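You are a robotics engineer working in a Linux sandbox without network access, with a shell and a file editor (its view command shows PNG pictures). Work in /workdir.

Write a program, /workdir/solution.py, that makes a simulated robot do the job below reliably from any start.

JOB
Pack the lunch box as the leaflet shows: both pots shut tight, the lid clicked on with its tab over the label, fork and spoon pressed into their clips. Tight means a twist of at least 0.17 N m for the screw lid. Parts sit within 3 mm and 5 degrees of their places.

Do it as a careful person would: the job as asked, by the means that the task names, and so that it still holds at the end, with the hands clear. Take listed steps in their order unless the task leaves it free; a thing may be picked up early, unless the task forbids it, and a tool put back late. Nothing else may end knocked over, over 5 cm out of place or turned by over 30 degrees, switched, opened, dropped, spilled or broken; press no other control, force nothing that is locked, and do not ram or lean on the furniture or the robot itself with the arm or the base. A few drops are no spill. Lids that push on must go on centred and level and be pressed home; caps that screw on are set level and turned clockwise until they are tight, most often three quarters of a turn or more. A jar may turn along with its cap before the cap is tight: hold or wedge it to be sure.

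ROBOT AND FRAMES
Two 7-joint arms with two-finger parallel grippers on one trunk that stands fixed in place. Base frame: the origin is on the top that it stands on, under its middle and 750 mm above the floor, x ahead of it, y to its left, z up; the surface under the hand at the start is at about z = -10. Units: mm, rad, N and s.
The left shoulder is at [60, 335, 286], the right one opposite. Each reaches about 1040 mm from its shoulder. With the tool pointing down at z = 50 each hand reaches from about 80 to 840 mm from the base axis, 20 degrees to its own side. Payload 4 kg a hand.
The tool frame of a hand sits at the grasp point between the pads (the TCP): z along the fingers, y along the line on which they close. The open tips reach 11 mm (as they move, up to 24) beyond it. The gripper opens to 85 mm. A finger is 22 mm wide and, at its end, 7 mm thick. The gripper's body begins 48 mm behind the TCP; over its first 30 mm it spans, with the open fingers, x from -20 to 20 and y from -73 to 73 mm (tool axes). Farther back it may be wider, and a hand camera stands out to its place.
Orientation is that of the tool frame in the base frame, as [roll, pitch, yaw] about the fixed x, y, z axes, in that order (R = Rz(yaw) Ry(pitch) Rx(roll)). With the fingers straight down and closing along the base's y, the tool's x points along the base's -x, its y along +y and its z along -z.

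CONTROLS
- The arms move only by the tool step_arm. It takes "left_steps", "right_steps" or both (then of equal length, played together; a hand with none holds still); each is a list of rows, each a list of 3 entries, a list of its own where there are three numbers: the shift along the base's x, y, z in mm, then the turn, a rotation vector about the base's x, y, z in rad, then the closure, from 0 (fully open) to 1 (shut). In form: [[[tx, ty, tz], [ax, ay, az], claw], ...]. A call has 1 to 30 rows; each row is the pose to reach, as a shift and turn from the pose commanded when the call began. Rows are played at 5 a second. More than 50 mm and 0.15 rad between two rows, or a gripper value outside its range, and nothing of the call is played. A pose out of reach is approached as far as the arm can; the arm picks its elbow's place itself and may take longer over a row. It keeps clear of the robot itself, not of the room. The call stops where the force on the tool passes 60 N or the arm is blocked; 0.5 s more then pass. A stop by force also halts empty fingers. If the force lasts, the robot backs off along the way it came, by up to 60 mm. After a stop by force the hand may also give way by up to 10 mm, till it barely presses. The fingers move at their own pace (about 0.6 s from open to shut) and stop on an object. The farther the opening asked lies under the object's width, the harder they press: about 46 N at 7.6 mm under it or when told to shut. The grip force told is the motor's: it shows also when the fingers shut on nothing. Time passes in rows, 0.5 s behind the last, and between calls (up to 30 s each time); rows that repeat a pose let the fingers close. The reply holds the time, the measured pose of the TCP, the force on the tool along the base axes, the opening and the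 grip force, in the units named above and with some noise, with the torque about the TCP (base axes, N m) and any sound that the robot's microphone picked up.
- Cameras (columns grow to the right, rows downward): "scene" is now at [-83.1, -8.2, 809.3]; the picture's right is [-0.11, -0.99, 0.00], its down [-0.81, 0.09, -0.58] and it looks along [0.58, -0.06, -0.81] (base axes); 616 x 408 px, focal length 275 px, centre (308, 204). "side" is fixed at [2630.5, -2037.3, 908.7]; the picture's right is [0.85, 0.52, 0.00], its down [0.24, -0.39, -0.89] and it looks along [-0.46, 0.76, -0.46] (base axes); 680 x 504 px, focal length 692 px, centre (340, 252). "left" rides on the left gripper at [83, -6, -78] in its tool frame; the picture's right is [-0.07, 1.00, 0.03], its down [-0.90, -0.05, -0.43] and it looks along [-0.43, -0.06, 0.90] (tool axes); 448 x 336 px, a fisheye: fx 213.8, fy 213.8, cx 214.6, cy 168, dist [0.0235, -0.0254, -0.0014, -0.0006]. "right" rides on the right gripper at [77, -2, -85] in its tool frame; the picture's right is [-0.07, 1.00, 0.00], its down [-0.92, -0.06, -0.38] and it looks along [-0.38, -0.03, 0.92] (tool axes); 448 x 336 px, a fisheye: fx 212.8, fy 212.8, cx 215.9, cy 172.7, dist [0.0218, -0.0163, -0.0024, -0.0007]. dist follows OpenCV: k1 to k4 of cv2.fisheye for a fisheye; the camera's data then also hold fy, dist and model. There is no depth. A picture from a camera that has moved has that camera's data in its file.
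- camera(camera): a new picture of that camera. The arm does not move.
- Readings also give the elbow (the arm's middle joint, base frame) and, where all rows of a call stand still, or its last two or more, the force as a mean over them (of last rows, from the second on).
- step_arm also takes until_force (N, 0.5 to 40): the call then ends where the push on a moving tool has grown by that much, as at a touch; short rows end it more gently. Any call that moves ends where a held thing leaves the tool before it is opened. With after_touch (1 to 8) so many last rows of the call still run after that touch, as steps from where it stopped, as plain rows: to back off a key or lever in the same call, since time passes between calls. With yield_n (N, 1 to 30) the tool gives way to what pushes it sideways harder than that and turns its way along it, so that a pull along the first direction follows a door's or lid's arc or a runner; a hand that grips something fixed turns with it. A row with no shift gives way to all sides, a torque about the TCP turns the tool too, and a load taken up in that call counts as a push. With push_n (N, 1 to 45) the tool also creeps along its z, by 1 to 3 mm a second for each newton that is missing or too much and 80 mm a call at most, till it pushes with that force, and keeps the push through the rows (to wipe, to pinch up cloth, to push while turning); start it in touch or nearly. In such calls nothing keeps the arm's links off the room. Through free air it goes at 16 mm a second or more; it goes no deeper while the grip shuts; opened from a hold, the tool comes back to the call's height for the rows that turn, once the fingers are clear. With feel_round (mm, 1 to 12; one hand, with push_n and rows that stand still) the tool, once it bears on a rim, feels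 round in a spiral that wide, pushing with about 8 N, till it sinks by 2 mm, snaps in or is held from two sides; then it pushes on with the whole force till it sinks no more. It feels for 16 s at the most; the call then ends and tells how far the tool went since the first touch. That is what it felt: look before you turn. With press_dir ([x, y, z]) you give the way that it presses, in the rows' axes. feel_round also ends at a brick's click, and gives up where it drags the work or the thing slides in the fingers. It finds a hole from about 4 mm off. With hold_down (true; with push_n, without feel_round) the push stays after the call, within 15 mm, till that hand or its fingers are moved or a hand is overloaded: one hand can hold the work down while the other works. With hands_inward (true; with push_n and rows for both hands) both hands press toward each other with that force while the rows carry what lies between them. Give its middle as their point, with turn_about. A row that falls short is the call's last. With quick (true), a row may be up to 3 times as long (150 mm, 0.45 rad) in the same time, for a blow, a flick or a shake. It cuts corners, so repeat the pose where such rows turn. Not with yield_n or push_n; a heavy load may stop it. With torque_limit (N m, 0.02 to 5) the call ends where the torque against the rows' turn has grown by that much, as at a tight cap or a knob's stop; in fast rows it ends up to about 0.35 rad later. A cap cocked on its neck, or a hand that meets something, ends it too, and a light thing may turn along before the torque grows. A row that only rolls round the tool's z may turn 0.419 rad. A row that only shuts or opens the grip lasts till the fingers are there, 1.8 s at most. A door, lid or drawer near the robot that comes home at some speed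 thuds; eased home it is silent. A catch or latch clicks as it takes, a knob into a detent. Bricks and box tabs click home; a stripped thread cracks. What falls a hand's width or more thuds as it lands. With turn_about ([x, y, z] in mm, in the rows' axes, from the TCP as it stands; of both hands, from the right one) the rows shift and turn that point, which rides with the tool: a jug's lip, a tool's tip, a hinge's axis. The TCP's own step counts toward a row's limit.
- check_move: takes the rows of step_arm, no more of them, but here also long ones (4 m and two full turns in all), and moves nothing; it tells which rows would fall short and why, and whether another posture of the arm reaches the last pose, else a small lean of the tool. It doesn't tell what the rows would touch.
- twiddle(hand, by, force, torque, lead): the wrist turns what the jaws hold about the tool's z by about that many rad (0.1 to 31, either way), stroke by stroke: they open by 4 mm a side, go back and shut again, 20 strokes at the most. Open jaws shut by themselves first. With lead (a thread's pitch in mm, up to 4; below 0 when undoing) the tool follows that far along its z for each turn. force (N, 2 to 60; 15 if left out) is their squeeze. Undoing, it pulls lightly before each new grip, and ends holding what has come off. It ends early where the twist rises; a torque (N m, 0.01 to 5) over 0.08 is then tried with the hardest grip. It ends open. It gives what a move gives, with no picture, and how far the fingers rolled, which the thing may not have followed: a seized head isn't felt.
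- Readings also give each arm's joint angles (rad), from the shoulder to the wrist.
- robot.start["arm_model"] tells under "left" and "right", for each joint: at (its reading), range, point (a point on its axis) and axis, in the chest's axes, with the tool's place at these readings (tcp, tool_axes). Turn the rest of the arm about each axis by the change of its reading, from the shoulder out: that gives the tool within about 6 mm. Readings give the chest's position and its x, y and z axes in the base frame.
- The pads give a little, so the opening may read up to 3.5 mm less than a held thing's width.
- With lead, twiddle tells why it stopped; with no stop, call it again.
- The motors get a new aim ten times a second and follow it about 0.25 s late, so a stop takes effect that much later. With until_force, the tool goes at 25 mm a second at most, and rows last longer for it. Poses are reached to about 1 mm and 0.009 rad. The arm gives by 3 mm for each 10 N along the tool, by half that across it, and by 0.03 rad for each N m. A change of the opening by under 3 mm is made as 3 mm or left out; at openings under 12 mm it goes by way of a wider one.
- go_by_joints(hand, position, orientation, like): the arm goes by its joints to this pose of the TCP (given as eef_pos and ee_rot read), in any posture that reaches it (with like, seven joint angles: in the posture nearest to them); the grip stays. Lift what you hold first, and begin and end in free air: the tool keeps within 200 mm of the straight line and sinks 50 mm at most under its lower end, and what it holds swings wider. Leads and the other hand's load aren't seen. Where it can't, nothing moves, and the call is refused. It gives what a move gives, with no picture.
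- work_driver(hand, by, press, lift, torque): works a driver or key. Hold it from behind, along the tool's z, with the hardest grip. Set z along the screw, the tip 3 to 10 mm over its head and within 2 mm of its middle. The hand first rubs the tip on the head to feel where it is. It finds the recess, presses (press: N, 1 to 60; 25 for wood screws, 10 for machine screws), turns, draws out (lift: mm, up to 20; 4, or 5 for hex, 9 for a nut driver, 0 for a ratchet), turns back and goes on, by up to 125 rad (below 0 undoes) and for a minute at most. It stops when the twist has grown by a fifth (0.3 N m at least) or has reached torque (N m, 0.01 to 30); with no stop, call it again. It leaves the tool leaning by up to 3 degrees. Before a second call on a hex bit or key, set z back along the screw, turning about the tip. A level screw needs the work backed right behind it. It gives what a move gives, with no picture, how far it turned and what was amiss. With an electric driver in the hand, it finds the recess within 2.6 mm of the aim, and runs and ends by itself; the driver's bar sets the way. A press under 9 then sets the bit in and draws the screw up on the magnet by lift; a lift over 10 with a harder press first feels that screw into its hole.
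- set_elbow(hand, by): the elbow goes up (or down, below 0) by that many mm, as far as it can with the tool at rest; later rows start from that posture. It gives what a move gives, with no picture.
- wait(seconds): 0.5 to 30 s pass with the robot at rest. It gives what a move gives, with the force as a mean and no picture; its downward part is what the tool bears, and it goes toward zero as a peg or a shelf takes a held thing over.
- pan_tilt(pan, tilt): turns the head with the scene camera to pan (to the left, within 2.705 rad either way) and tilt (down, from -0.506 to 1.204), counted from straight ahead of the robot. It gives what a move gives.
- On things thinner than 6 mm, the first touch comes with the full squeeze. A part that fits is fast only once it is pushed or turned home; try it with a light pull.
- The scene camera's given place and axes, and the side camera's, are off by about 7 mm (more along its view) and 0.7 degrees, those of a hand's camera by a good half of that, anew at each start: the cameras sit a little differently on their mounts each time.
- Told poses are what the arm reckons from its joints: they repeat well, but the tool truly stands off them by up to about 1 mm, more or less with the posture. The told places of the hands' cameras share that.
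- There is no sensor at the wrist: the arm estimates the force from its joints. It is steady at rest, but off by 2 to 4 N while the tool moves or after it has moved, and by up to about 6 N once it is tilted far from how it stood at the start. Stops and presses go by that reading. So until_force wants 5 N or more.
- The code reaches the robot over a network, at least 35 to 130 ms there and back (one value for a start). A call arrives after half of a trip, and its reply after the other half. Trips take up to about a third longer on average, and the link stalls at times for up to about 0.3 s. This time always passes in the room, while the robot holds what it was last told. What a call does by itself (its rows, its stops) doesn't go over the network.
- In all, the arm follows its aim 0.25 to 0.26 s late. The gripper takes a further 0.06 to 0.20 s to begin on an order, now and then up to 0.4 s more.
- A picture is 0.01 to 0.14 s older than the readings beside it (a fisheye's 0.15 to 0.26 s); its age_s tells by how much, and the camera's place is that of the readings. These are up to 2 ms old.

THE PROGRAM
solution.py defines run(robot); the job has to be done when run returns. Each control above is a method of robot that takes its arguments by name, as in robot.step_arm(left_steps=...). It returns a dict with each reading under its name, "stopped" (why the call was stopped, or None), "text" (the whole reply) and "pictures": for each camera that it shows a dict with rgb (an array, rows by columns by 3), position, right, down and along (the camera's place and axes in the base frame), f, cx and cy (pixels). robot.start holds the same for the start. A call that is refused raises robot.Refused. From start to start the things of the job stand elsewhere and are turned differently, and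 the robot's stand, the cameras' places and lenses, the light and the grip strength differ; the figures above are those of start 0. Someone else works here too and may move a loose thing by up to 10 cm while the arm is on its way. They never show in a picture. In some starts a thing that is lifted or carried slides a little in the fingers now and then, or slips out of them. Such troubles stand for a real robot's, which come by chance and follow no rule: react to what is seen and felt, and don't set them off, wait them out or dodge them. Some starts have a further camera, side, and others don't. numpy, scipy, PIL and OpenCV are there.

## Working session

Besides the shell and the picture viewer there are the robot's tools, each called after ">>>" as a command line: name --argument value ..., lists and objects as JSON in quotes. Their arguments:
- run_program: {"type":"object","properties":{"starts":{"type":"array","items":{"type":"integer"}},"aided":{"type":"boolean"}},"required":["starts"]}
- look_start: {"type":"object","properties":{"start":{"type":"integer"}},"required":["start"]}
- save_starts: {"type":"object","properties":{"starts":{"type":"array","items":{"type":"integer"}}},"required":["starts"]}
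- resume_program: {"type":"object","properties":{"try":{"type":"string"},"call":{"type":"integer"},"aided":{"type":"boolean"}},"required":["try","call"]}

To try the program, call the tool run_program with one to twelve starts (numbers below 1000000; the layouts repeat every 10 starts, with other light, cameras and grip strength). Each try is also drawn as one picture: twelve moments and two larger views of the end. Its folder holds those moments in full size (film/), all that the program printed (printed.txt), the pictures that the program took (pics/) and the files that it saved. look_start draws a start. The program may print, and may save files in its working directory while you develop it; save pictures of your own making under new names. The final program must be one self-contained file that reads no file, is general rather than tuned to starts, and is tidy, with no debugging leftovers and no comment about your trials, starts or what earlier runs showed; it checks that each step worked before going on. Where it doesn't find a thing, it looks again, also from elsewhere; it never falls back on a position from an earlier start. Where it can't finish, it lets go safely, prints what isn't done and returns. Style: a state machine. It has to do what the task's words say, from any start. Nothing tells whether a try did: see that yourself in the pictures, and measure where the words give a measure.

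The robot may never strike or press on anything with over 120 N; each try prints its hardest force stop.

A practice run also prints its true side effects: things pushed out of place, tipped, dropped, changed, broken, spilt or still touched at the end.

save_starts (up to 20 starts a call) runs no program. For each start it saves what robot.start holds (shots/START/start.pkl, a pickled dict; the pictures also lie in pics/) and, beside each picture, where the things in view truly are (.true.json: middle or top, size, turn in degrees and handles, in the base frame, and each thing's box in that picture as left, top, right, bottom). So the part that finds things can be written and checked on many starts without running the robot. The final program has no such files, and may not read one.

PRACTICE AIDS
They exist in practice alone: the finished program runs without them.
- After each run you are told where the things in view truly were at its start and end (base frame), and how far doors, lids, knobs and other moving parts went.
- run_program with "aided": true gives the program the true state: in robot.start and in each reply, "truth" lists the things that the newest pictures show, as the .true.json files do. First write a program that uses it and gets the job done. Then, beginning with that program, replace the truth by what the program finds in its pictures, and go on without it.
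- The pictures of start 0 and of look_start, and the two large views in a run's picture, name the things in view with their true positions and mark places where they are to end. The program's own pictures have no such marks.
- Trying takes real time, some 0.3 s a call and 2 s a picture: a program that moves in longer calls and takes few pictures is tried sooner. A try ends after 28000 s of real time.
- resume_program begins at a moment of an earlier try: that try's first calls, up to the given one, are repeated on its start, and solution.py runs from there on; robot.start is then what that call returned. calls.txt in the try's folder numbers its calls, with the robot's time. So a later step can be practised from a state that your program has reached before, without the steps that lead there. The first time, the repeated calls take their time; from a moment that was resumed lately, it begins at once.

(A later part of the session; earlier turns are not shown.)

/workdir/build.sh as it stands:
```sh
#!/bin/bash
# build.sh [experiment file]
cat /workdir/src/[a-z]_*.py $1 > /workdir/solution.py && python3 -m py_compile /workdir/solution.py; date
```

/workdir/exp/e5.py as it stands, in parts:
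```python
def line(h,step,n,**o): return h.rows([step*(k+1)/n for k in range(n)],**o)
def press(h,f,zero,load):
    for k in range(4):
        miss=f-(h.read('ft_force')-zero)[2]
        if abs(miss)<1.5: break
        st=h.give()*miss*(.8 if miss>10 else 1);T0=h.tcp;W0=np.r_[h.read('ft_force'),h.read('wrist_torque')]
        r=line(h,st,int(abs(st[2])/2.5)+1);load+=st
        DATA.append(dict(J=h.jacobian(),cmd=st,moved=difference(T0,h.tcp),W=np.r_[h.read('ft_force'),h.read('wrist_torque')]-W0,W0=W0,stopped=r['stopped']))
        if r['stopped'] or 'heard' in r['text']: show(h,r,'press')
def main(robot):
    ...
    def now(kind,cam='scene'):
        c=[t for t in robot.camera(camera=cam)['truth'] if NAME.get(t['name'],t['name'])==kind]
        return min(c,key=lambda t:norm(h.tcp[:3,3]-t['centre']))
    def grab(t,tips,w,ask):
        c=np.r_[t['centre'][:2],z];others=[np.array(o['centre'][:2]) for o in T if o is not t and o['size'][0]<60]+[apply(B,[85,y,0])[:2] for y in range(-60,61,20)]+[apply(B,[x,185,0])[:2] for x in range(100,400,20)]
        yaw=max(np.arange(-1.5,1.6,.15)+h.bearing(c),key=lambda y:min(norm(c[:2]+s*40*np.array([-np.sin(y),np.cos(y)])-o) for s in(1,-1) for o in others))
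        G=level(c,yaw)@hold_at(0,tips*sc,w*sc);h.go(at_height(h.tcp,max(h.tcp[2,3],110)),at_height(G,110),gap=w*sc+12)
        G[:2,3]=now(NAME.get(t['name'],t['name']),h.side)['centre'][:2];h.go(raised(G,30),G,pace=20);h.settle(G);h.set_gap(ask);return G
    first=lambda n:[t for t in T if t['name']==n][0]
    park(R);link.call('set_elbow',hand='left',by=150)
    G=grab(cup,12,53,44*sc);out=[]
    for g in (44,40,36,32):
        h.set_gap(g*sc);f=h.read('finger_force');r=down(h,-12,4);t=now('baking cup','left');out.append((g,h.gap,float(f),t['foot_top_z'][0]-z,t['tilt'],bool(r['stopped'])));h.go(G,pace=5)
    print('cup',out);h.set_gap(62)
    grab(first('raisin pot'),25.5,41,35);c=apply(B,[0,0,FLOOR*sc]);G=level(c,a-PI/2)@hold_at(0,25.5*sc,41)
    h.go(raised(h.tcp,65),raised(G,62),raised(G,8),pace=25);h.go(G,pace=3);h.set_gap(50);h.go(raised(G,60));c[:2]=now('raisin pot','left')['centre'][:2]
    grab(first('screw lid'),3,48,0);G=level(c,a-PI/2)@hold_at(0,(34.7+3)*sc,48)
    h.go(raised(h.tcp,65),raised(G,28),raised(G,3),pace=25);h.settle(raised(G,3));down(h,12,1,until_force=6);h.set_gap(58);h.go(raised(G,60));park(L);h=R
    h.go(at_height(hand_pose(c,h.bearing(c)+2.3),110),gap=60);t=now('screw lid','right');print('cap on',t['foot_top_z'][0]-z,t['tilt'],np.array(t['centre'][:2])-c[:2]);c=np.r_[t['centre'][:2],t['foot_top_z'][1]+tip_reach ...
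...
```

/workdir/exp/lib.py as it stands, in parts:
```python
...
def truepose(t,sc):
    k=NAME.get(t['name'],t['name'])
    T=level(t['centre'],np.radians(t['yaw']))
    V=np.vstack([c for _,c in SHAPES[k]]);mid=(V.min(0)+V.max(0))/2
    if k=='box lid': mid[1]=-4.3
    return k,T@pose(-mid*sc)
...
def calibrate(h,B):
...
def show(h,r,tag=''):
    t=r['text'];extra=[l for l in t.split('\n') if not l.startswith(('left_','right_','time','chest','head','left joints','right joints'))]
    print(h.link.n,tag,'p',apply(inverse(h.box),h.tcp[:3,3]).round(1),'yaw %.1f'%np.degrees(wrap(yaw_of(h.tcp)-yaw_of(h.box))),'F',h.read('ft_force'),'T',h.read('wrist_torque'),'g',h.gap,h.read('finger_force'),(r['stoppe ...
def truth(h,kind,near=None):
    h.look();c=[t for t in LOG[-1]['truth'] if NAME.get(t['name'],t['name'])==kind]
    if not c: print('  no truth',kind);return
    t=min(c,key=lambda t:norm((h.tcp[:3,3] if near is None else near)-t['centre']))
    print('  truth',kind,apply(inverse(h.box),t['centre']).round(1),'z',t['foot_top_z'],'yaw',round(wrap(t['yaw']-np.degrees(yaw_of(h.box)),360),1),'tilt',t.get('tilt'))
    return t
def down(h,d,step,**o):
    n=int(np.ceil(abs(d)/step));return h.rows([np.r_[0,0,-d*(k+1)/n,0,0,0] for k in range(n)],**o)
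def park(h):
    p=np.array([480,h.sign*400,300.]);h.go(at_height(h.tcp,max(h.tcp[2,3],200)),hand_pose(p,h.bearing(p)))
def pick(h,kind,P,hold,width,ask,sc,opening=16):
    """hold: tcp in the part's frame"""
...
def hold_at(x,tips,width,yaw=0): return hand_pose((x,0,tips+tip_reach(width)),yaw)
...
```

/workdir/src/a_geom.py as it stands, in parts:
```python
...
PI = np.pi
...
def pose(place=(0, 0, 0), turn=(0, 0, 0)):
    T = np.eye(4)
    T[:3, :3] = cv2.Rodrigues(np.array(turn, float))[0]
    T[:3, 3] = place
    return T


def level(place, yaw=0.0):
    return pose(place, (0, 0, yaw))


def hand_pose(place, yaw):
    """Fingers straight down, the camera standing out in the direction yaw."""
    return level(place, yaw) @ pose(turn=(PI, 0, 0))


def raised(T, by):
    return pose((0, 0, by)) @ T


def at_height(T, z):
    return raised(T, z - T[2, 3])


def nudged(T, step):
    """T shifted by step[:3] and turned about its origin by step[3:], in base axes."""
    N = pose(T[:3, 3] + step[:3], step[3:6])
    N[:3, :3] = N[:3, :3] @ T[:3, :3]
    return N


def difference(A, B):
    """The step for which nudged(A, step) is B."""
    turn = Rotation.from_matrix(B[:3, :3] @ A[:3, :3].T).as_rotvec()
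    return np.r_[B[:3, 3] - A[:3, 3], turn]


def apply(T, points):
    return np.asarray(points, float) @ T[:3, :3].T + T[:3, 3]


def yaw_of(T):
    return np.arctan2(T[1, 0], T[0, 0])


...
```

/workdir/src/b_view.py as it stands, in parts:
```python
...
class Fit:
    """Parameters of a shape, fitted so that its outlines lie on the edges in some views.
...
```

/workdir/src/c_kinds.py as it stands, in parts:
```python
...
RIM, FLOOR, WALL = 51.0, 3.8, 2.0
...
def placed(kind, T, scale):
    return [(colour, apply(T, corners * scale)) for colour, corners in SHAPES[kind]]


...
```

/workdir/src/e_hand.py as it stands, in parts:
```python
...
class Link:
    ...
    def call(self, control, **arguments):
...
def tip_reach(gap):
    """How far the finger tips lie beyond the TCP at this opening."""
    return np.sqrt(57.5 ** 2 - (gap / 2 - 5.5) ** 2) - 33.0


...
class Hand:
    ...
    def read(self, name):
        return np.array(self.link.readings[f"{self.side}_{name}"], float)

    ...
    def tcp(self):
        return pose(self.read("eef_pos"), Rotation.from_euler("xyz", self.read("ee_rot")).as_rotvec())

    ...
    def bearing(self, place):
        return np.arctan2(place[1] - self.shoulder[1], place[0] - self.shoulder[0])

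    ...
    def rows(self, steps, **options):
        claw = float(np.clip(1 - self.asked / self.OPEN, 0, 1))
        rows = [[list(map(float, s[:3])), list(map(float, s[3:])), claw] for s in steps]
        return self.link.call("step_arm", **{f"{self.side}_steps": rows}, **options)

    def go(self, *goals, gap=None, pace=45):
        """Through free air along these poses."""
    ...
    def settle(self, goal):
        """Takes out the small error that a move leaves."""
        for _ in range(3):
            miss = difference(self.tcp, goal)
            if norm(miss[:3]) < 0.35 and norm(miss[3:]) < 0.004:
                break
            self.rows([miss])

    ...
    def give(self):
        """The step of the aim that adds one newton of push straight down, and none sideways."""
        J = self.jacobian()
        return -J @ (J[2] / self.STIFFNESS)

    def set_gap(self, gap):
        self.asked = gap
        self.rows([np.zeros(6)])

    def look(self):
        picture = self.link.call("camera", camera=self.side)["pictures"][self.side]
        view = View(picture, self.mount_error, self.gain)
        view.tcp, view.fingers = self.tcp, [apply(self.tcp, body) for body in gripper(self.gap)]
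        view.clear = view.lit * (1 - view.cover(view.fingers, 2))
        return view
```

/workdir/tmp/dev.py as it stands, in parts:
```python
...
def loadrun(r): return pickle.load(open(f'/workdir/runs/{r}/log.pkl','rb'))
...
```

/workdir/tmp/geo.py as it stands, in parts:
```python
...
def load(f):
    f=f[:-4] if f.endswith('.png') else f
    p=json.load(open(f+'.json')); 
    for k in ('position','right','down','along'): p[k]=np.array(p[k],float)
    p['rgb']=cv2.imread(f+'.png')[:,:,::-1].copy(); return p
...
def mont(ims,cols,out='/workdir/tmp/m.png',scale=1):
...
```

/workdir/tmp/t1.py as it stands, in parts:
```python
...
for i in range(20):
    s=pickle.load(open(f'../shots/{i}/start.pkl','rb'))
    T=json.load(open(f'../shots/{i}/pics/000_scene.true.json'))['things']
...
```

View /workdir/tmp/m.png

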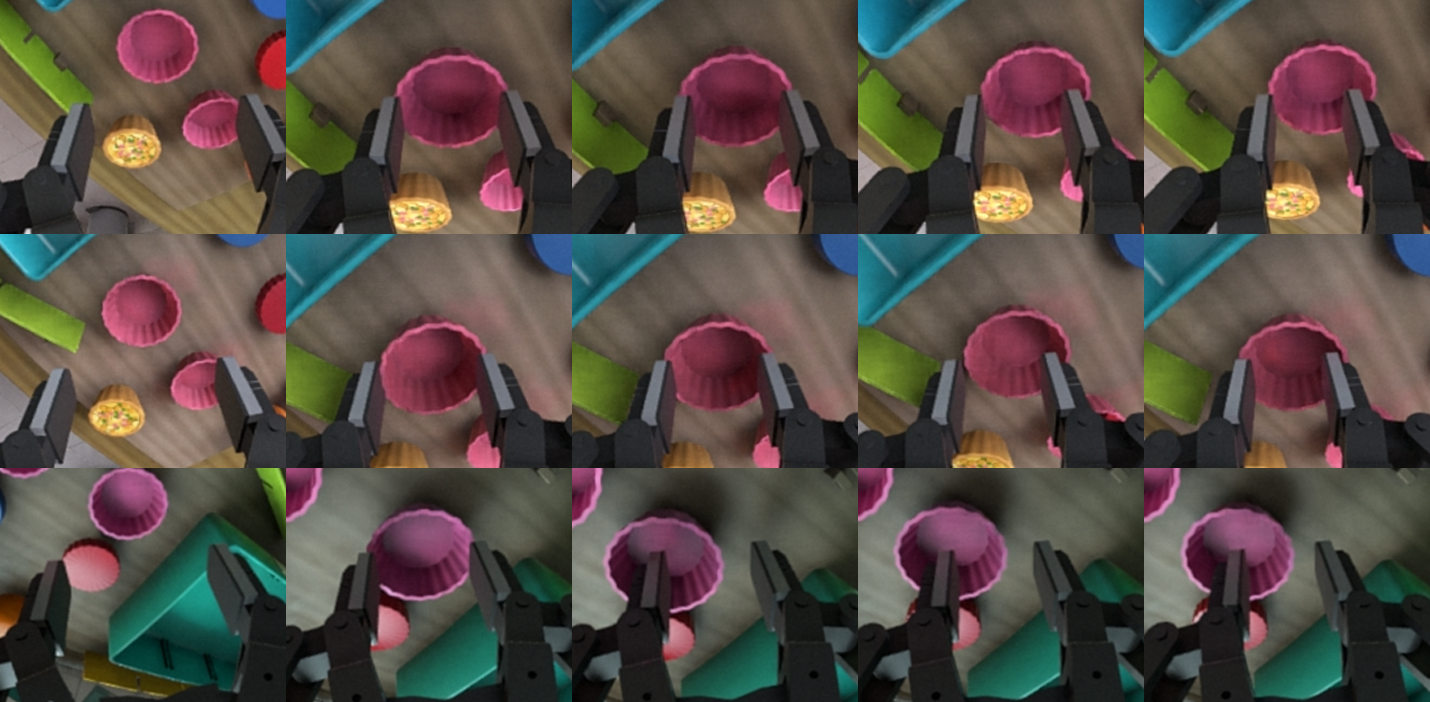

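```bash
cd /workdir && python3 - <<'E'
s=open('src/e_hand.py').read()
s=s.replace("return -J @ (J[2] / self.STIFFNESS)","return -J @ (J[2] / self.STIFFNESS) - (0, 0, 0.28, 0, 0, 0)")
open('src/e_hand.py','w').write(s)
import pickle
for i in (0,10): print(pickle.load(open(f'shots/{i}/start.pkl','rb'))['pictures']['left']['f'])
f0,f1=[pickle.load(open(f'shots/{i}/start.pkl','rb'))['pictures']['left']['f'] for i in (0,10)]
s=open('exp/e5.py').read()
head=s[:s.index("    G=grab(cup")]
body='''
    f=robot.start['pictures']['left']['f'];mode=0 if abs(f-%r)<1e-6 else 1 if abs(f-%r)<1e-6 else 2
    if mode==0:
        def trial(name,G,g0,g1,g2):
            h.go(raised(G,30),gap=g0);h.go(G,pace=12);h.settle(G);h.set_gap(g1);f=float(h.read('finger_force'));out=[]
            st=lambda:out.append((lambda t:(t['foot_top_z'][0]-z,t['tilt']))(now('baking cup','left')))
            st();r=down(h,-16,4);st();link.call('wait',seconds=3);st();g=h.gap
            if out[-1][0]>3: down(h,out[-1][0]-1,4)
            h.set_gap(g2);h.go(raised(G,35));t=now('baking cup','left');print(name,g,f,out,bool(r['stopped']),t['centre'][:2],t['foot_top_z'][0]-z);return np.r_[t['centre'][:2],z]-(.7,.7,0)
        c=np.r_[cup['centre'][:2],z];h.go(hand_pose(c+(0,0,110),a-PI/2))
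        for tips,g in ((3,51),(3,48),(3,44),(1,38),(14,51.5)): c=trial(('out',tips,g),level(c,a-PI/2)@hold_at(0,tips,g),64,g,62)
        for tips,g in ((6,30),): c=trial(('in',tips,g),level(c,a-PI/2)@hold_at(0,tips,g),14,g,14)
        for tips,roll in ((14,0),(6,0),(13,.3)):
            c=trial(('wall',tips,roll),level(c,a-PI/2)@hand_pose((0,-23.5,tips),0)@pose(turn=(roll,0,0))@pose((0,0,-tip_reach(2))),18,0,14)
        down(h,-80,20)
    if mode==1:
        grab(first('raisin pot'),25.5,41,35);c=apply(B,[-70,-36,FLOOR*sc]);G=level(c,a-PI/2-PI/4)@hold_at(0,25.5*sc,41)
        h.go(raised(h.tcp,65),raised(G,62),raised(G,8),pace=25);h.go(G,pace=3);h.set_gap(47);h.go(raised(G,60));c[:2]=np.array(now('raisin pot','left')['centre'][:2])-(.7,.5)
        grab(first('screw lid'),4,48,0);G=level(c,a-PI/2-PI/4)@hold_at(0,(34.7+4)*sc,48)
        h.go(raised(h.tcp,65),raised(G,28),raised(G,3),pace=25);h.settle(raised(G,3));down(h,12,1,until_force=6);h.set_gap(53);h.go(raised(G,60));park(L);h=R
        h.go(at_height(hand_pose(c,h.bearing(c)+2.3),110),gap=60);t=now('screw lid','right');c=np.r_[np.array(t['centre'][:2])-(.3,1.1),t['foot_top_z'][1]+tip_reach(28)]
        def rel():
            T=robot.camera(camera='right')['truth'];p,q=[[t for t in T if t['name']==n][0] for n in('raisin pot','screw lid')];return (q['yaw']-p['yaw'])%%360,p['yaw'],q['centre']
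        for k in range(2):
            G=hand_pose(c,h.bearing(c)+2.5);h.go(raised(G,12),raised(G,2),gap=28);h.settle(raised(G,2));h.rows(Z*3,push_n=12)
            line(h,np.r_[0,0,-2.7,0,0,-4.2],16,push_n=12);print('spun',rel());down(h,-15,4);c[2]-=2
        t=now('screw lid','right');c=np.r_[np.array(t['centre'][:2])-(.3,1.1),z+FLOOR]
        G=level(c,a+PI+PI/4)@hold_at(0,30.5,48)
        h.go(raised(G,30),gap=53);h.settle(raised(G,25));h.go(G,pace=5);h.set_gap(0);show(h,link.call('wait',seconds=.5),'grip');h.go(raised(G,95),pace=15);print(rel(),h.read('joint angles'))
        H=level(c+(0,0,95+8),a)@pose(turn=(0,-PI/2,0))@pose((0,0,-8))
        L.go(hand_pose(apply(H,(60,0,-130)),a+PI),gap=70)
        d=difference(L.tcp,H@pose((0,0,-80)));show(L,line(L,d,14),'swing');line(L,difference(L.tcp,H),8);L.settle(H);print(L.read('joint angles'),L.read('elbow'));L.look()
        zero=[]
        for k in (1,-1)*3: line(h,np.r_[0,0,0,0,0,.15*k],2);zero.append(h.read('wrist_torque')[2])
        L.asked=0;show(L,L.rows(Z),'hold');show(h,link.call('wait',seconds=.5));print('zero',np.array(zero));out=[]
        for k in range(16):
            r=line(h,np.r_[0,0,-.06,0,0,-.1],2);out.append((float(h.read('wrist_torque')[2]),float(L.read('wrist_torque')[2]),*rel()[:2]))
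            if 'heard' in r['text'] or r['stopped'] or 'reach' in r['text']: show(h,r)
        print(out);L.look();L.set_gap(70);line(L,difference(L.tcp,H@pose((60,0,-150))),8);h.go(raised(G,30));h.go(G,pace=5);h.set_gap(53);h.go(raised(G,100));print(rel())
    if mode==2:
        park(L);h=R;calibrate(h,B);P=level((460,-374,z),np.radians(-86))@pose((0,4.3,0))
        for kind,y in (('fork',-44),('spoon',44)):
            V=[]
            for r in (-1,1):
                h.go(at_height(h.tcp,110),hand_pose(P[:3,3]+(0,0,110),yaw_of(P)+PI/2+r),gap=85);V.append(h.look())
            f=Fit(lambda x,v:placed('box lid',nudged(P,x),1),np.zeros(6),[8,8,0,0,0,.05],V,(12,6,3,2));P=nudged(P,f.x)
            Q=truepose(first('lunch '+kind),1)[1];H=hold_at(0,1.5,11);pick(h,kind,Q,H,11,0,1,16)
            G=P@pose((-23.5,y,22))@H;h.go(raised(h.tcp,40),raised(G,25),raised(G,4),pace=25);h.settle(raised(G,3));zero=h.read('ft_force');h.box=P;truth(h,kind)
            show(h,down(h,12,1,until_force=6),'touch');truth(h,kind);load=np.zeros(6)
            for p in (12,24,36): press(h,p,zero,load);print(p,h.tcp[2,3]-z,h.read('ft_force')-zero)
            truth(h,kind);line(h,-load,5);h.set_gap(24);down(h,-50,10);truth(h,kind);truth(h,'box lid')
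        h.go(raised(h.tcp,60),gap=85)
'''%(f0,f1)
open('exp/e6.py','w').write(head+body)
E
./build.sh "exp/lib.py exp/e6.py"
```

```text
213.8
195.0
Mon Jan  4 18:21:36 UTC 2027
```

>>> run_program --starts '[0,10,20]' --aided true

```text
start 0: the program crashed; ended at 138 s after 130 calls; force stops 0; side effects: none; picture: runs/011_start0/film.png
truly, at the start (base frame, mm): long divider middle [362.0, -115.0, 21.0], turned -71.0 degrees; short divider middle [607.0, -220.0, 21.0], turned 76.0 degrees; short divider middle [596.0, -10.0, 21.0], turned -85.0 degrees; dip pot middle [364.0, 30.0, 19.0], turned 94.0 degrees; raisin pot middle [422.0, 194.0, 19.0], turned -100.0 degrees; baking cup middle [517.0, 42.0, 13.0], turned 94.0 degrees; mini quiche middle [580.0, 109.0, 15.0], turned -102.0 degrees; baking cup middle [511.0, 125.0, 13.0], turned 94.0 degrees; mini quiche middle [368.0, 102.0, 15.0], turned -149.0 degrees; clementine middle [483.0, 206.0, 21.0], turned 29.0 degrees; ice pack middle [349.0, 205.0, 14.0], turned -12.0 degrees; snap lid middle [422.0, 49.0, 7.0], turned -153.0 degrees; screw lid middle [438.0, 110.0, 7.0], turned 60.0 degrees; lunch box lid middle [460.0, -374.0, 16.0], turned -86.0 degrees; lunch fork middle [574.0, -384.0, 13.0], turned -76.0 degrees; lunch spoon middle [628.0, -373.0, 13.0], turned 94.0 degrees
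truly, at the end (base frame, mm): long divider middle [362.0, -115.0, 21.0], turned -71.0 degrees; short divider middle [607.0, -220.0, 21.0], turned 76.0 degrees; short divider middle [596.0, -10.0, 21.0], turned -85.0 degrees; dip pot middle [364.0, 30.0, 19.0], turned 94.0 degrees; raisin pot middle [422.0, 194.0, 19.0], turned -100.0 degrees; baking cup middle [510.0, 41.0, 13.0], turned 108.0 degrees; mini quiche middle [581.0, 109.0, 15.0], turned -102.0 degrees; baking cup middle [511.0, 125.0, 13.0], turned 94.0 degrees; mini quiche middle [368.0, 102.0, 15.0], turned -149.0 degrees; clementine middle [483.0, 206.0, 21.0], turned 29.0 degrees; ice pack middle [349.0, 205.0, 14.0], turned -12.0 degrees; snap lid middle [422.0, 49.0, 7.0], turned -153.0 degrees; screw lid middle [438.0, 110.0, 7.0], turned 60.0 degrees; lunch box lid middle [460.0, -374.0, 16.0], turned -86.0 degrees; lunch fork middle [574.0, -384.0, 13.0], turned -76.0 degrees; lunch spoon middle [628.0, -373.0, 13.0], turned 94.0 degrees
scale 1.0
('out', 3, 51) 51.3 0.0 [(-1.0, 0), (-1.0, 0), (-1.0, 0)] False [517.0, 42.0] 0.0
('out', 3, 48) 48.4 0.2 [(-1.0, 0), (-1.0, 0), (-1.0, 0)] False [517.0, 41.0] 0.0
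('out', 3, 44) 44.4 0.1 [(-1.0, 2), (-1.0, 1), (-1.0, 1)] False [518.0, 40.0] 0.0
('out', 1, 38) 36.7 0.9 [(-4.0, 0), (12.0, 9), (11.0, 9)] False [517.0, 45.0] 0.0
('out', 14, 51.5) 51.7 0.0 [(-1.0, 0), (0.0, 0), (0.0, 0)] False [517.0, 45.0] 0.0
('in', 6, 30) 29.9 0.0 [(-1.0, 1), (0.0, 0), (0.0, 0)] False [516.0, 45.0] 0.0
('wall', 14, 0) 3.5 42.6 [(-2.0, 15), (-1.0, 23), (-1.0, 22)] False [516.0, 36.0] 0.0
('wall', 6, 0) 4.0 43.4 [(-2.0, 17), (0.0, 14), (0.0, 14)] False [515.0, 30.0] 0.0
Traceback (most recent call last):
  File "solution.py", line 594, in run
    try: main(robot)
         ~~~~^^^^^^^
  File "solution.py", line 654, in main
    c=trial(('wall',tips,roll),level(c,a-PI/2)@hand_pose((0,-23.5,tips),0)@pose(turn=(roll,0,0))@pose((0,0,-tip_reach(2))),18,0,14)
  File "solution.py", line 649, in trial
    h.set_gap(g2);h.go(raised(G,35));t=now('baking cup','left');print(name,g,f,out,bool(r['stopped']),t['centre'][:2],t['foot_top_z'][0]-z);return np.r_[t['centre'][:2],z]-(.7,.7,0)
                  ~~~~^^^^^^^^^^^^^^
  File "solution.py", line 489, in go
    raise Trouble(f"the {self.side} arm fell short by {norm(miss[:3]):.0f} mm")
<run_path>.Trouble: the left arm fell short by 18 mm

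start 10: the program ran to its end; ended at 156 s after 113 calls; force stops 0; side effects: none; picture: runs/011_start10/film.png
truly, at the start (base frame, mm): long divider middle [362.0, -115.0, 21.0], turned -71.0 degrees; short divider middle [607.0, -219.0, 21.0], turned 76.0 degrees; short divider middle [596.0, -10.0, 21.0], turned -85.0 degrees; dip pot middle [364.0, 30.0, 19.0], turned 94.0 degrees; raisin pot middle [422.0, 194.0, 19.0], turned -100.0 degrees; baking cup middle [517.0, 42.0, 13.0], turned 94.0 degrees; mini quiche middle [580.0, 109.0, 15.0], turned -102.0 degrees; baking cup middle [511.0, 125.0, 13.0], turned 94.0 degrees; mini quiche middle [368.0, 103.0, 15.0], turned -149.0 degrees; clementine middle [483.0, 206.0, 21.0], turned 29.0 degrees; ice pack middle [349.0, 205.0, 14.0], turned -12.0 degrees; snap lid middle [422.0, 49.0, 7.0], turned -153.0 degrees; screw lid middle [438.0, 110.0, 7.0], turned 60.0 degrees; lunch box lid middle [460.0, -374.0, 16.0], turned -86.0 degrees; lunch fork middle [574.0, -383.0, 13.0], turned -76.0 degrees; lunch spoon middle [628.0, -373.0, 13.0], turned 94.0 degrees
truly, at the end (base frame, mm): long divider middle [362.0, -115.0, 21.0], turned -71.0 degrees; short divider middle [607.0, -219.0, 21.0], turned 76.0 degrees; short divider middle [596.0, -10.0, 21.0], turned -85.0 degrees; dip pot middle [364.0, 30.0, 19.0], turned 94.0 degrees; raisin pot middle [524.0, -198.0, 23.0], turned -121.0 degrees; baking cup middle [517.0, 42.0, 13.0], turned 94.0 degrees; mini quiche middle [580.0, 109.0, 15.0], turned -102.0 degrees; baking cup middle [511.0, 125.0, 13.0], turned 94.0 degrees; mini quiche middle [368.0, 103.0, 15.0], turned -149.0 degrees; clementine middle [483.0, 206.0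, 21.0], turned 29.0 degrees; ice pack middle [349.0, 205.0, 14.0], turned -12.0 degrees; snap lid middle [422.0, 49.0, 7.0], turned -153.0 degrees; screw lid middle [407.0, 169.0, 7.0], turned -38.0 degrees; lunch box lid middle [460.0, -373.0, 16.0], turned -86.0 degrees; lunch box leaflet middle [240.0, -102.0, 119.0], turned 94.0 degrees; lunch box middle [484.0, -130.0, 27.0], turned 94.0 degrees
scale 1.0
spun (308.0, -121.0, [412.0, 169.0, 7.0])
spun (83.0, -121.0, [409.0, 170.0, 7.0])
49 grip p [302.5  56.9  55.4] yaw -135.0 F [-0.6 -1.4  1.9] T [ 0.03 -0.03 -0.05] g 0.0 30.5  
(83.0, -121.0, [407.0, 169.0, 7.0]) [ 0.94  0.83 -0.03  1.08  0.02  1.23 -1.69]
52 swing p [391.2  55.7 107.8] yaw 36.3 F [-1.6 -0.3  1.3] T [ 0.18 -0.04 -0.16] g 69.9 0.0  
[-0.83  1.35 -0.49  2.01 -0.94  1.07  3.01] [333.  636.1 380. ]
64 hold p [311.2  56.  106.8] yaw -112.4 F [-2.8 -0.3  0.5] T [-0.01 -0.02  0.  ] g 0.0 27.5  
65  p [302.8  55.7 150.4] yaw -134.7 F [-0.2 -0.8  1.1] T [ 0.16 -0.14 -0.13] g 0.0 30.4  
zero [-0.04 -0.14 -0.09 -0.04 -0.07 -0.13]
[(-0.18, -0.02, 83.0, -121.0), (-0.23, 0.0, 83.0, -121.0), (-0.16, 0.04, 83.0, -121.0), (-0.09, 0.02, 83.0, -121.0), (0.06, 0.01, 83.0, -121.0), (0.04, 0.01, 83.0, -121.0), (-0.04, 0.0, 83.0, -121.0), (-0.08, 0.01, 83.0, -121.0), (-0.08, 0.0, 83.0, -121.0), (-0.07, 0.02, 83.0, -121.0), (0.02, 0.0, 83.0, -121.0), (-0.06, -0.01, 83.0, -121.0), (-0.06, 0.0, 83.0, -121.0), (-0.14, -0.02, 83.0, -121.0), (-0.08, -0.02, 83.0, -121.0), (-0.11, -0.01, 83.0, -121.0)]
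(83.0, -121.0, [407.0, 169.0, 7.0])

start 20: the program ran to its end; ended at 116 s after 94 calls; force stops 0; side effects: none; picture: runs/011_start20/film.png
truly, at the start (base frame, mm): long divider middle [362.0, -115.0, 21.0], turned -71.0 degrees; short divider middle [607.0, -219.0, 21.0], turned 76.0 degrees; short divider middle [596.0, -10.0, 21.0], turned -85.0 degrees; dip pot middle [364.0, 30.0, 19.0], turned 94.0 degrees; raisin pot middle [422.0, 194.0, 19.0], turned -100.0 degrees; baking cup middle [517.0, 42.0, 13.0], turned 94.0 degrees; mini quiche middle [580.0, 109.0, 15.0], turned -102.0 degrees; baking cup middle [511.0, 125.0, 13.0], turned 94.0 degrees; mini quiche middle [368.0, 103.0, 15.0], turned -149.0 degrees; clementine middle [483.0, 206.0, 21.0], turned 29.0 degrees; ice pack middle [349.0, 205.0, 14.0], turned -12.0 degrees; snap lid middle [422.0, 49.0, 7.0], turned -153.0 degrees; screw lid middle [438.0, 110.0, 7.0], turned 60.0 degrees; lunch box lid middle [460.0, -374.0, 16.0], turned -86.0 degrees; lunch fork middle [574.0, -383.0, 13.0], turned -76.0 degrees; lunch spoon middle [628.0, -373.0, 13.0], turned 94.0 degrees
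truly, at the end (base frame, mm): long divider middle [362.0, -115.0, 21.0], turned -71.0 degrees; short divider middle [607.0, -219.0, 21.0], turned 76.0 degrees; short divider middle [596.0, -10.0, 21.0], turned -85.0 degrees; dip pot middle [364.0, 30.0, 19.0], turned 94.0 degrees; raisin pot middle [422.0, 194.0, 19.0], turned -100.0 degrees; baking cup middle [517.0, 42.0, 13.0], turned 94.0 degrees; mini quiche middle [580.0, 109.0, 15.0], turned -102.0 degrees; baking cup middle [511.0, 125.0, 13.0], turned 94.0 degrees; mini quiche middle [368.0, 103.0, 15.0], turned -149.0 degrees; clementine middle [483.0, 206.0, 21.0], turned 29.0 degrees; ice pack middle [349.0, 205.0, 14.0], turned -12.0 degrees; snap lid middle [422.0, 49.0, 7.0], turned -153.0 degrees; screw lid middle [438.0, 110.0, 7.0], turned 60.0 degrees; lunch box lid middle [444.0, -395.0, 16.0], turned -86.0 degrees; lunch fork middle [425.0, -375.0, 17.0], turned -86.0 degrees; lunch spoon middle [491.0, -390.0, 22.0], turned -86.0 degrees
scale 1.0
right cal [483.88105, -129.63805, 54.84669, 1.64936, 0.99183, 0.67655, 3.79983, -1.59572, 0.00597, 0.00861, -0.00665] 0.8111273792093704
fork fit [0.82 0.67 0.   0.   0.   0.01] 0.9090909090909091
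36 grip p [-236.9  -68.2   30.8] yaw -169.8 F [-1.  -0.6  1.3] T [ 0.17 -0.27 -0.09] g 11.1 45.7  
  truth fork [ -0.3 -44.6  28. ] z [24.0, 36.0] yaw 0.3 tilt 2
43 touch p [-24.  -43.9  46.6] yaw 0.3 F [-1.4  1.8  4. ] T [-0.12 -0.3  -0.03] g 11.1 45.7 row 7 (right hand): the force on the tool changed 
  truth fork [ -0.2 -43.6  24. ] z [20.0, 32.0] yaw 0.3 tilt 2
12 46.5 [-0.8 -0.1 11. ]
24 46.5 [-0.4 -1.2 23.4]
36 46.4 [-0.9  0.  35.3]
  truth fork [ -0.2 -43.6  24. ] z [20.0, 32.0] yaw 0.3 tilt 2
  truth fork [ -0.9 -39.5  15. ] z [13.0, 21.0] yaw -0.7 tilt 0
  truth box lid [ 19.6 -22.1  14. ] z [2.0, 30.0] yaw -0.7 tilt 0
spoon fit [0.13 0.38 0.   0.   0.   0.01] 0.9312977099236641
72 grip p [ 34.9 162.7  33. ] yaw 179.7 F [-3.4 -0.1  1.6] T [-0.13 -0.56  0.05] g 11.1 45.8  
  truth spoon [-0.2 42.7 30. ] z [28.0, 36.0] yaw -0.5 tilt 0
80 touch p [-23.6  43.5  42.8] yaw -0.2 F [ 0.  -1.   3.3] T [ 0.28 -0.2  -0.03] g 11.1 46.3 row 12 (right hand): the force on the tool change 
  truth spoon [-1.2 42.8 21. ] z [19.0, 27.0] yaw -0.5 tilt 0
12 42.5 [ 1.5  0.7 13. ]
24 42.4 [ 0.2  0.2 24.5]
86 press p [-23.3  43.5  41.2] yaw -0.2 F [ 1.3 -1.2 30.4] T [ 0.33 -0.1   0.09] g 11.1 45.8  heard: snap
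36 41.1 [ 0.8  0.  35.1]
  truth spoon [-0.2 42.7 20. ] z [18.0, 25.0] yaw -0.5 tilt 0
  truth spoon [-0.2 42.7 20. ] z [18.0, 26.0] yaw -0.5 tilt 0
  truth box lid [ 1.1 -4.5 14. ] z [2.0, 30.0] yaw -0.5 tilt 0
```

```bash
cd /workdir/tmp && cat > t8.py <<'E'
from dev import *
ims=[]
F=[f for f in sorted(glob.glob(f'../runs/011_start0/pics/*_left.png')) if '/000_' not in f]
for k in (8,12,13,24,25,28,29,32,33,34): ims.append(cv2.imread(F[k])[120:320,100:340,::-1])
D=loadrun('011_start20')
for k in (9,10,11,12,14,18,20,21,23,24): 
    if k<len(D): ims.append(D[k]['pic']['rgb'][110:310,100:340])
mont(ims,5,scale=1.25)
import json
print([t['name'] for t in D[-1]['truth']], [t for t in D[-1]['truth'] if t['name'] in('lunch box','lunch box leaflet')])
E
python3 t8.py
```

```text
['long divider', 'short divider', 'short divider', 'dip pot', 'raisin pot', 'baking cup', 'mini quiche', 'baking cup', 'mini quiche', 'clementine', 'ice pack', 'snap lid', 'screw lid', 'lunch box lid', 'lunch fork', 'lunch spoon'] []
```

View /workdir/tmp/m.png

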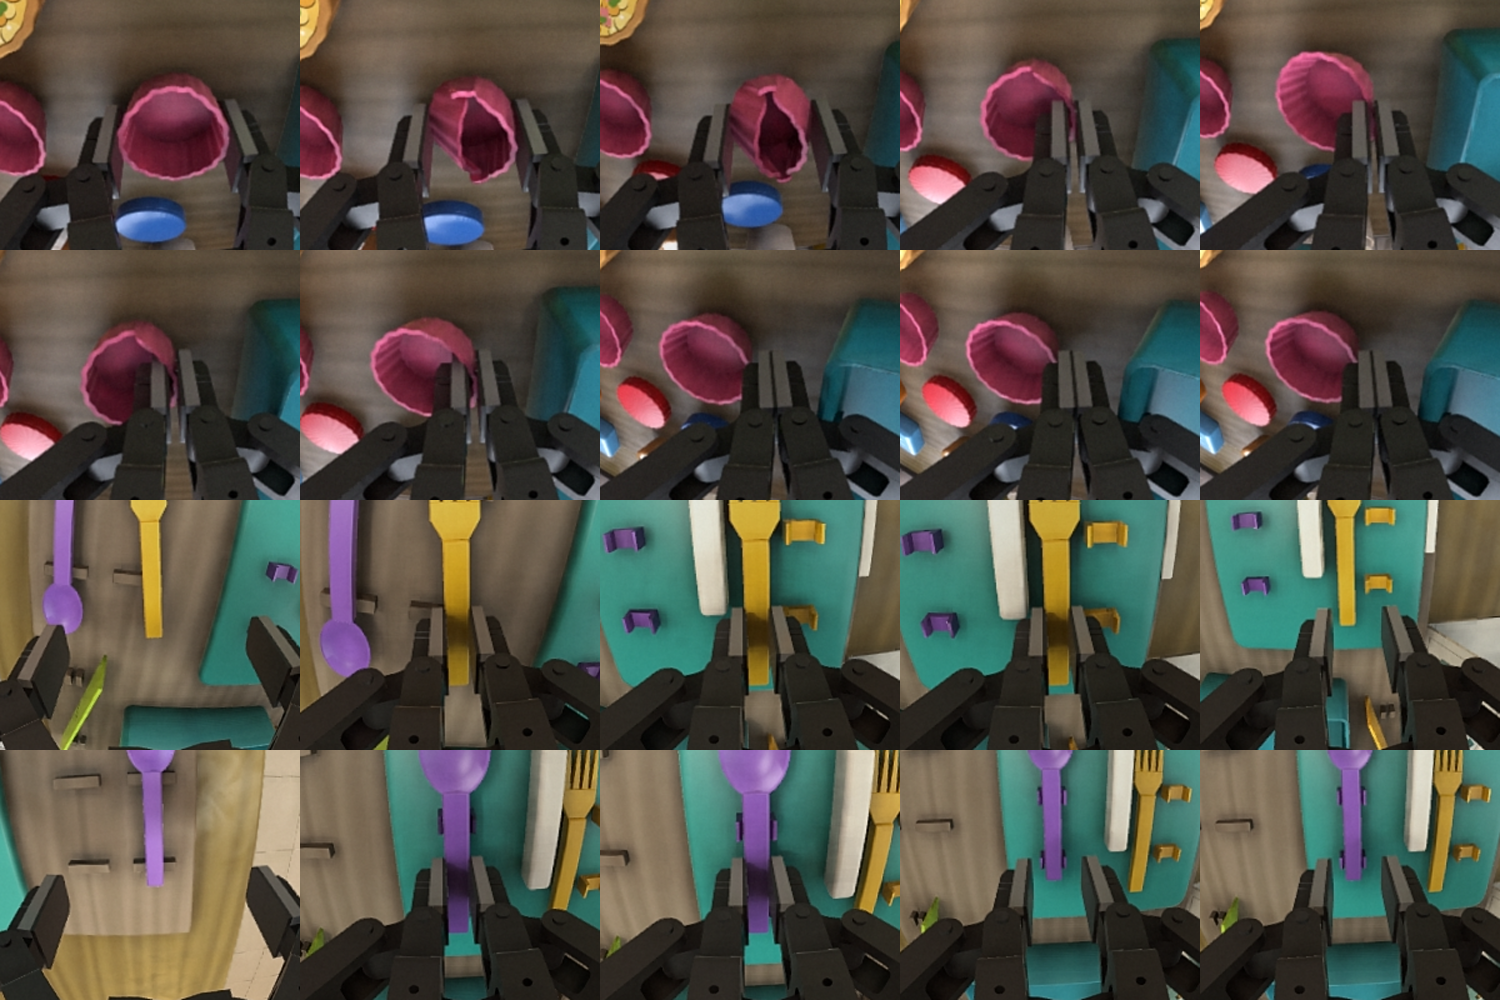

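```bash
cd /workdir && python3 - <<'E'
s=open('exp/e6.py').read()
a=s.index("    if mode==0:");b=s.index("    if mode==1:");c=s.index("    if mode==2:")
m0='''    if mode!=1:
        def trial(name,G,g0,g1,g2,back=30):
            h.go(raised(G,30),gap=g0);h.go(G,pace=12);h.settle(G);h.set_gap(g1);f=float(h.read('finger_force'));out=[]
            st=lambda:out.append((lambda t:(*(np.array(t['centre'])-c-(.7,.7,11)).round().astype(int).tolist(),t['tilt']))(now('baking cup','left')))
            st();r=down(h,-30,4);h.rows([np.r_[0,0,0,0,0,.14*k] for k in (1,2,3,2,1,0,0,0,0,0)]);st();g=h.gap
            if out[-1][2]>8: down(h,back,4)
            h.set_gap(g2);down(h,-35,5);st();print(name,g,f,out,bool(r['stopped']));return c+(*out[-1][:2],0)
        c=np.r_[cup['centre'][:2],z]-(.7,.7,0);h.go(hand_pose(c+(0,0,110),a-PI/2))
        if mode==0:
            for tips,g in ((1,42),(1,41),(1,40),(1,39),(3,41),(3,40),(3,39),(3,37),(7,39),(7,35),(12,30),(1,35)): c=trial(('out',tips,g),level(c,a-PI/2)@hold_at(0,tips,g),62,g,50)
        else:
            for tips,roll,r,back in ((14,0,22.5,30),(14,0,22.5,30),(8,0,20,30),(4,0,19,30),(4,0,19,30),(14,.15,23,30),(14,.3,23.5,30),(14,.3,23.5,30)):
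                c=trial(('wall',tips,roll),level(c,a-PI/2)@hand_pose((0,-r,tips),0)@pose(turn=(roll,0,0))@pose((0,0,-tip_reach(2))),16,0,14,back)
        down(h,-80,20)
'''
m1=s[b:c].replace("grab(first('screw lid'),4,48,0);","grab(first('screw lid'),4,48,0)\n        if h.gap<40: h.set_gap(60);down(h,-80,20);grab(now('screw lid','left'),4,48,0)\n        ")
open('exp/e6.py','w').write(s[:a]+m0+m1)
E
./build.sh "exp/lib.py exp/e6.py"
```

```text
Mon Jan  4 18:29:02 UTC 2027
```

>>> run_program --starts '[0,10,20]' --aided true

```text
start 0: the program ran to its end; ended at 220 s after 171 calls; force stops 0; side effects: none; picture: runs/012_start0/film.png
truly, at the start (base frame, mm): long divider middle [362.0, -115.0, 21.0], turned -71.0 degrees; short divider middle [607.0, -220.0, 21.0], turned 76.0 degrees; short divider middle [596.0, -10.0, 21.0], turned -85.0 degrees; dip pot middle [364.0, 30.0, 19.0], turned 94.0 degrees; raisin pot middle [422.0, 194.0, 19.0], turned -100.0 degrees; baking cup middle [517.0, 42.0, 13.0], turned 94.0 degrees; mini quiche middle [580.0, 109.0, 15.0], turned -102.0 degrees; baking cup middle [511.0, 125.0, 13.0], turned 94.0 degrees; mini quiche middle [368.0, 102.0, 15.0], turned -149.0 degrees; clementine middle [483.0, 206.0, 21.0], turned 29.0 degrees; ice pack middle [349.0, 205.0, 14.0], turned -12.0 degrees; snap lid middle [422.0, 49.0, 7.0], turned -153.0 degrees; screw lid middle [438.0, 110.0, 7.0], turned 60.0 degrees; lunch box lid middle [460.0, -374.0, 16.0], turned -86.0 degrees; lunch fork middle [574.0, -384.0, 13.0], turned -76.0 degrees; lunch spoon middle [628.0, -373.0, 13.0], turned 94.0 degrees
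truly, at the end (base frame, mm): long divider middle [362.0, -115.0, 21.0], turned -71.0 degrees; short divider middle [607.0, -220.0, 21.0], turned 76.0 degrees; short divider middle [596.0, -10.0, 21.0], turned -85.0 degrees; dip pot middle [364.0, 30.0, 19.0], turned 94.0 degrees; raisin pot middle [422.0, 194.0, 19.0], turned -100.0 degrees; baking cup middle [512.0, 28.0, 13.0], turned 83.0 degrees; mini quiche middle [581.0, 109.0, 15.0], turned -102.0 degrees; baking cup middle [511.0, 125.0, 13.0], turned 94.0 degrees; mini quiche middle [368.0, 102.0, 15.0], turned -149.0 degrees; clementine middle [483.0, 206.0, 21.0], turned 29.0 degrees; ice pack middle [349.0, 205.0, 14.0], turned -12.0 degrees; snap lid middle [422.0, 49.0, 7.0], turned -153.0 degrees; screw lid middle [438.0, 110.0, 7.0], turned 60.0 degrees; lunch box lid middle [460.0, -374.0, 16.0], turned -86.0 degrees; lunch fork middle [574.0, -384.0, 13.0], turned -76.0 degrees; lunch spoon middle [628.0, -373.0, 13.0], turned 94.0 degrees
scale 1.0
('out', 1, 42) 42.5 0.1 [(0, 0, 0, 0), (0, 0, 24, 3), (0, 0, 0, 0)] False
('out', 1, 41) 41.1 0.3 [(0, -1, 0, 0), (-1, -1, 27, 1), (-1, -1, 0, 0)] False
('out', 1, 40) 40.5 1.2 [(0, -1, 1, 1), (0, -1, 31, 1), (0, -2, 0, 0)] False
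('out', 1, 39) 39.2 3.3 [(0, 0, 1, 0), (0, 0, 29, 0), (-1, 0, 0, 0)] False
('out', 3, 41) 40.7 0.1 [(0, -1, 1, 0), (0, -1, 29, 0), (0, -1, 0, 0)] False
('out', 3, 40) 40.0 0.2 [(0, -1, 1, 0), (0, -2, 30, 0), (0, -1, 0, 0)] False
('out', 3, 39) 39.2 3.0 [(0, 0, 1, 0), (0, 0, 29, 1), (0, 0, 0, 0)] False
('out', 3, 37) 36.7 4.5 [(1, -1, 1, 0), (0, 0, 27, 0), (0, 0, 0, 0)] False
('out', 7, 39) 38.7 0.2 [(0, 0, 1, 2), (-1, 0, 32, 2), (0, 1, 0, 0)] False
('out', 7, 35) 34.8 1.5 [(-1, -1, 1, 0), (0, -1, 30, 0), (-1, -1, 0, 0)] False
('out', 12, 30) 30.4 0.3 [(0, -1, 1, 0), (2, -1, 20, 3), (-1, -3, 0, 0)] False
('out', 1, 35) 35.2 0.0 [(0, 0, 0, 2), (1, 0, 30, 12), (-1, -6, 0, 0)] False

start 10: the program ran to its end; ended at 154 s after 110 calls; force stops 0; side effects: none; picture: runs/012_start10/film.png
truly, at the start (base frame, mm): long divider middle [362.0, -115.0, 21.0], turned -71.0 degrees; short divider middle [607.0, -219.0, 21.0], turned 76.0 degrees; short divider middle [596.0, -10.0, 21.0], turned -85.0 degrees; dip pot middle [364.0, 30.0, 19.0], turned 94.0 degrees; raisin pot middle [422.0, 194.0, 19.0], turned -100.0 degrees; baking cup middle [517.0, 42.0, 13.0], turned 94.0 degrees; mini quiche middle [580.0, 109.0, 15.0], turned -102.0 degrees; baking cup middle [511.0, 125.0, 13.0], turned 94.0 degrees; mini quiche middle [368.0, 103.0, 15.0], turned -149.0 degrees; clementine middle [483.0, 206.0, 21.0], turned 29.0 degrees; ice pack middle [349.0, 205.0, 14.0], turned -12.0 degrees; snap lid middle [422.0, 49.0, 7.0], turned -153.0 degrees; screw lid middle [438.0, 110.0, 7.0], turned 60.0 degrees; lunch box lid middle [460.0, -374.0, 16.0], turned -86.0 degrees; lunch fork middle [574.0, -383.0, 13.0], turned -76.0 degrees; lunch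 spoon middle [628.0, -373.0, 13.0], turned 94.0 degrees
truly, at the end (base frame, mm): long divider middle [362.0, -115.0, 21.0], turned -71.0 degrees; short divider middle [608.0, -219.0, 21.0], turned 76.0 degrees; short divider middle [596.0, -10.0, 21.0], turned -85.0 degrees; dip pot middle [364.0, 30.0, 19.0], turned 94.0 degrees; raisin pot middle [525.0, -202.0, 23.0], turned -81.0 degrees; baking cup middle [517.0, 42.0, 13.0], turned 94.0 degrees; mini quiche middle [580.0, 109.0, 15.0], turned -102.0 degrees; baking cup middle [511.0, 125.0, 13.0], turned 94.0 degrees; mini quiche middle [368.0, 103.0, 15.0], turned -149.0 degrees; clementine middle [483.0, 206.0, 21.0], turned 29.0 degrees; ice pack middle [349.0, 205.0, 14.0], turned -12.0 degrees; snap lid middle [422.0, 49.0, 7.0], turned -153.0 degrees; screw lid middle [525.0, -202.0, 38.0], turned -86.0 degrees; lunch box lid middle [460.0, -373.0, 16.0], turned -86.0 degrees; lunch fork middle [574.0, -383.0, 13.0], turned -76.0 degrees; lunch spoon middle [628.0, -373.0, 13.0], turned 94.0 degrees
scale 1.0
spun (216.0, -125.0, [524.0, -197.0, 40.0])
spun (21.0, -170.0, [527.0, -200.0, 38.0])
47 grip p [-73.2 -34.6  56.3] yaw -135.0 F [ 0.3 -2.   4.3] T [0.21 0.1  0.08] g 48.1 37.6  
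(20.0, -170.0, [525.0, -201.0, 132.0]) [ 0.24  0.56 -0.05  1.62  0.03  0.96 -1.  ]
50 swing p [ 14.6 -34.8 107.1] yaw 43.7 F [-2.8  0.9  0.8] T [ 0.13 -0.05  0.03] g 70.7 0.0  
[-0.21  1.91 -1.41  1.56 -0.69  0.18  2.61] [449.  421.9 153.1]
61 hold p [-65.1 -35.7 106.7] yaw 104.8 F [-1.6  0.   1. ] T [ 0.14 -0.14 -0.06] g 42.9 37.8  
62  p [-74.3 -35.4 149.6] yaw -135.0 F [-0.9 -1.   0.3] T [ 0.02 -0.07  0.01] g 48.1 37.4  
zero [-0.07 -0.04 -0.09 -0.13 -0.01  0.01]
[(0.18, -0.2, 15.0, -170.0), (0.34, -0.26, 9.0, -170.0), (0.25, -0.3, 3.0, -170.0), (0.22, -0.34, 358.0, -170.0), (0.33, -0.84, 355.0, -171.0), (0.54, -0.8, 355.0, -171.0), (0.96, -1.13, 355.0, -172.0), (0.75, -0.64, 355.0, -171.0), (0.42, -0.4, 355.0, -171.0), (0.77, -0.83, 355.0, -171.0), (0.91, -0.93, 355.0, -172.0), (0.57, -0.57, 355.0, -171.0), (0.48, -0.49, 355.0, -171.0), (0.72, -0.79, 355.0, -171.0), (0.72, -0.81, 354.0, -171.0), (0.6, -0.82, 355.0, -171.0)]
(355.0, -81.0, [525.0, -202.0, 38.0])

start 20: the program ran to its end; ended at 138 s after 115 calls; force stops 0; side effects: none; picture: runs/012_start20/film.png
truly, at the start (base frame, mm): long divider middle [362.0, -115.0, 21.0], turned -71.0 degrees; short divider middle [607.0, -219.0, 21.0], turned 76.0 degrees; short divider middle [596.0, -10.0, 21.0], turned -85.0 degrees; dip pot middle [364.0, 30.0, 19.0], turned 94.0 degrees; raisin pot middle [422.0, 194.0, 19.0], turned -100.0 degrees; baking cup middle [517.0, 42.0, 13.0], turned 94.0 degrees; mini quiche middle [580.0, 109.0, 15.0], turned -102.0 degrees; baking cup middle [511.0, 125.0, 13.0], turned 94.0 degrees; mini quiche middle [368.0, 103.0, 15.0], turned -149.0 degrees; clementine middle [483.0, 206.0, 21.0], turned 29.0 degrees; ice pack middle [349.0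, 205.0, 14.0], turned -12.0 degrees; snap lid middle [422.0, 49.0, 7.0], turned -153.0 degrees; screw lid middle [438.0, 110.0, 7.0], turned 60.0 degrees; lunch box lid middle [460.0, -374.0, 16.0], turned -86.0 degrees; lunch fork middle [574.0, -383.0, 13.0], turned -76.0 degrees; lunch spoon middle [628.0, -373.0, 13.0], turned 94.0 degrees
truly, at the end (base frame, mm): long divider middle [362.0, -115.0, 21.0], turned -71.0 degrees; short divider middle [608.0, -220.0, 21.0], turned 76.0 degrees; short divider middle [596.0, -10.0, 21.0], turned -85.0 degrees; dip pot middle [364.0, 30.0, 19.0], turned 94.0 degrees; raisin pot middle [422.0, 194.0, 19.0], turned -100.0 degrees; baking cup middle [504.0, 36.0, 13.0], turned 90.0 degrees; mini quiche middle [581.0, 109.0, 15.0], turned -102.0 degrees; baking cup middle [511.0, 125.0, 13.0], turned 94.0 degrees; mini quiche middle [368.0, 103.0, 15.0], turned -149.0 degrees; clementine middle [483.0, 206.0, 21.0], turned 29.0 degrees; ice pack middle [349.0, 205.0, 14.0], turned -12.0 degrees; snap lid middle [422.0, 49.0, 7.0], turned -153.0 degrees; screw lid middle [439.0, 110.0, 7.0], turned 60.0 degrees; lunch box lid middle [460.0, -374.0, 16.0], turned -86.0 degrees; lunch fork middle [574.0, -384.0, 13.0], turned -76.0 degrees; lunch spoon middle [628.0, -373.0, 13.0], turned 94.0 degrees
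scale 1.0
('wall', 14, 0) 3.3 42.0 [(0, 1, 1, 2), (-1, 0, 21, 22), (0, -5, 0, 0)] False
('wall', 14, 0) 3.3 42.3 [(0, 0, 1, 2), (0, -1, 22, 22), (1, -6, 0, 0)] False
('wall', 8, 0) 3.7 42.0 [(1, 1, 2, 6), (0, 2, 22, 23), (0, -3, 0, 0)] False
('wall', 4, 0) 3.3 42.7 [(2, 1, 2, 9), (-4, 6, 7, 22), (-5, -1, 0, 0)] False
('wall', 4, 0) 3.7 42.7 [(2, 1, 1, 5), (-3, 7, 9, 23), (-4, 2, 0, 0)] False
('wall', 14, 0.15) 3.3 41.9 [(-1, 1, 1, 4), (-2, 0, 22, 14), (-2, -4, 0, 0)] False
('wall', 14, 0.3) 0.0 32.5 [(1, -4, 4, 11), (-2, 5, 0, 0), (-2, 5, 0, 0)] False
('wall', 14, 0.3) 0.0 36.6 [(1, -4, 4, 12), (-1, 6, 0, 0), (-1, 6, 0, 0)] False
```

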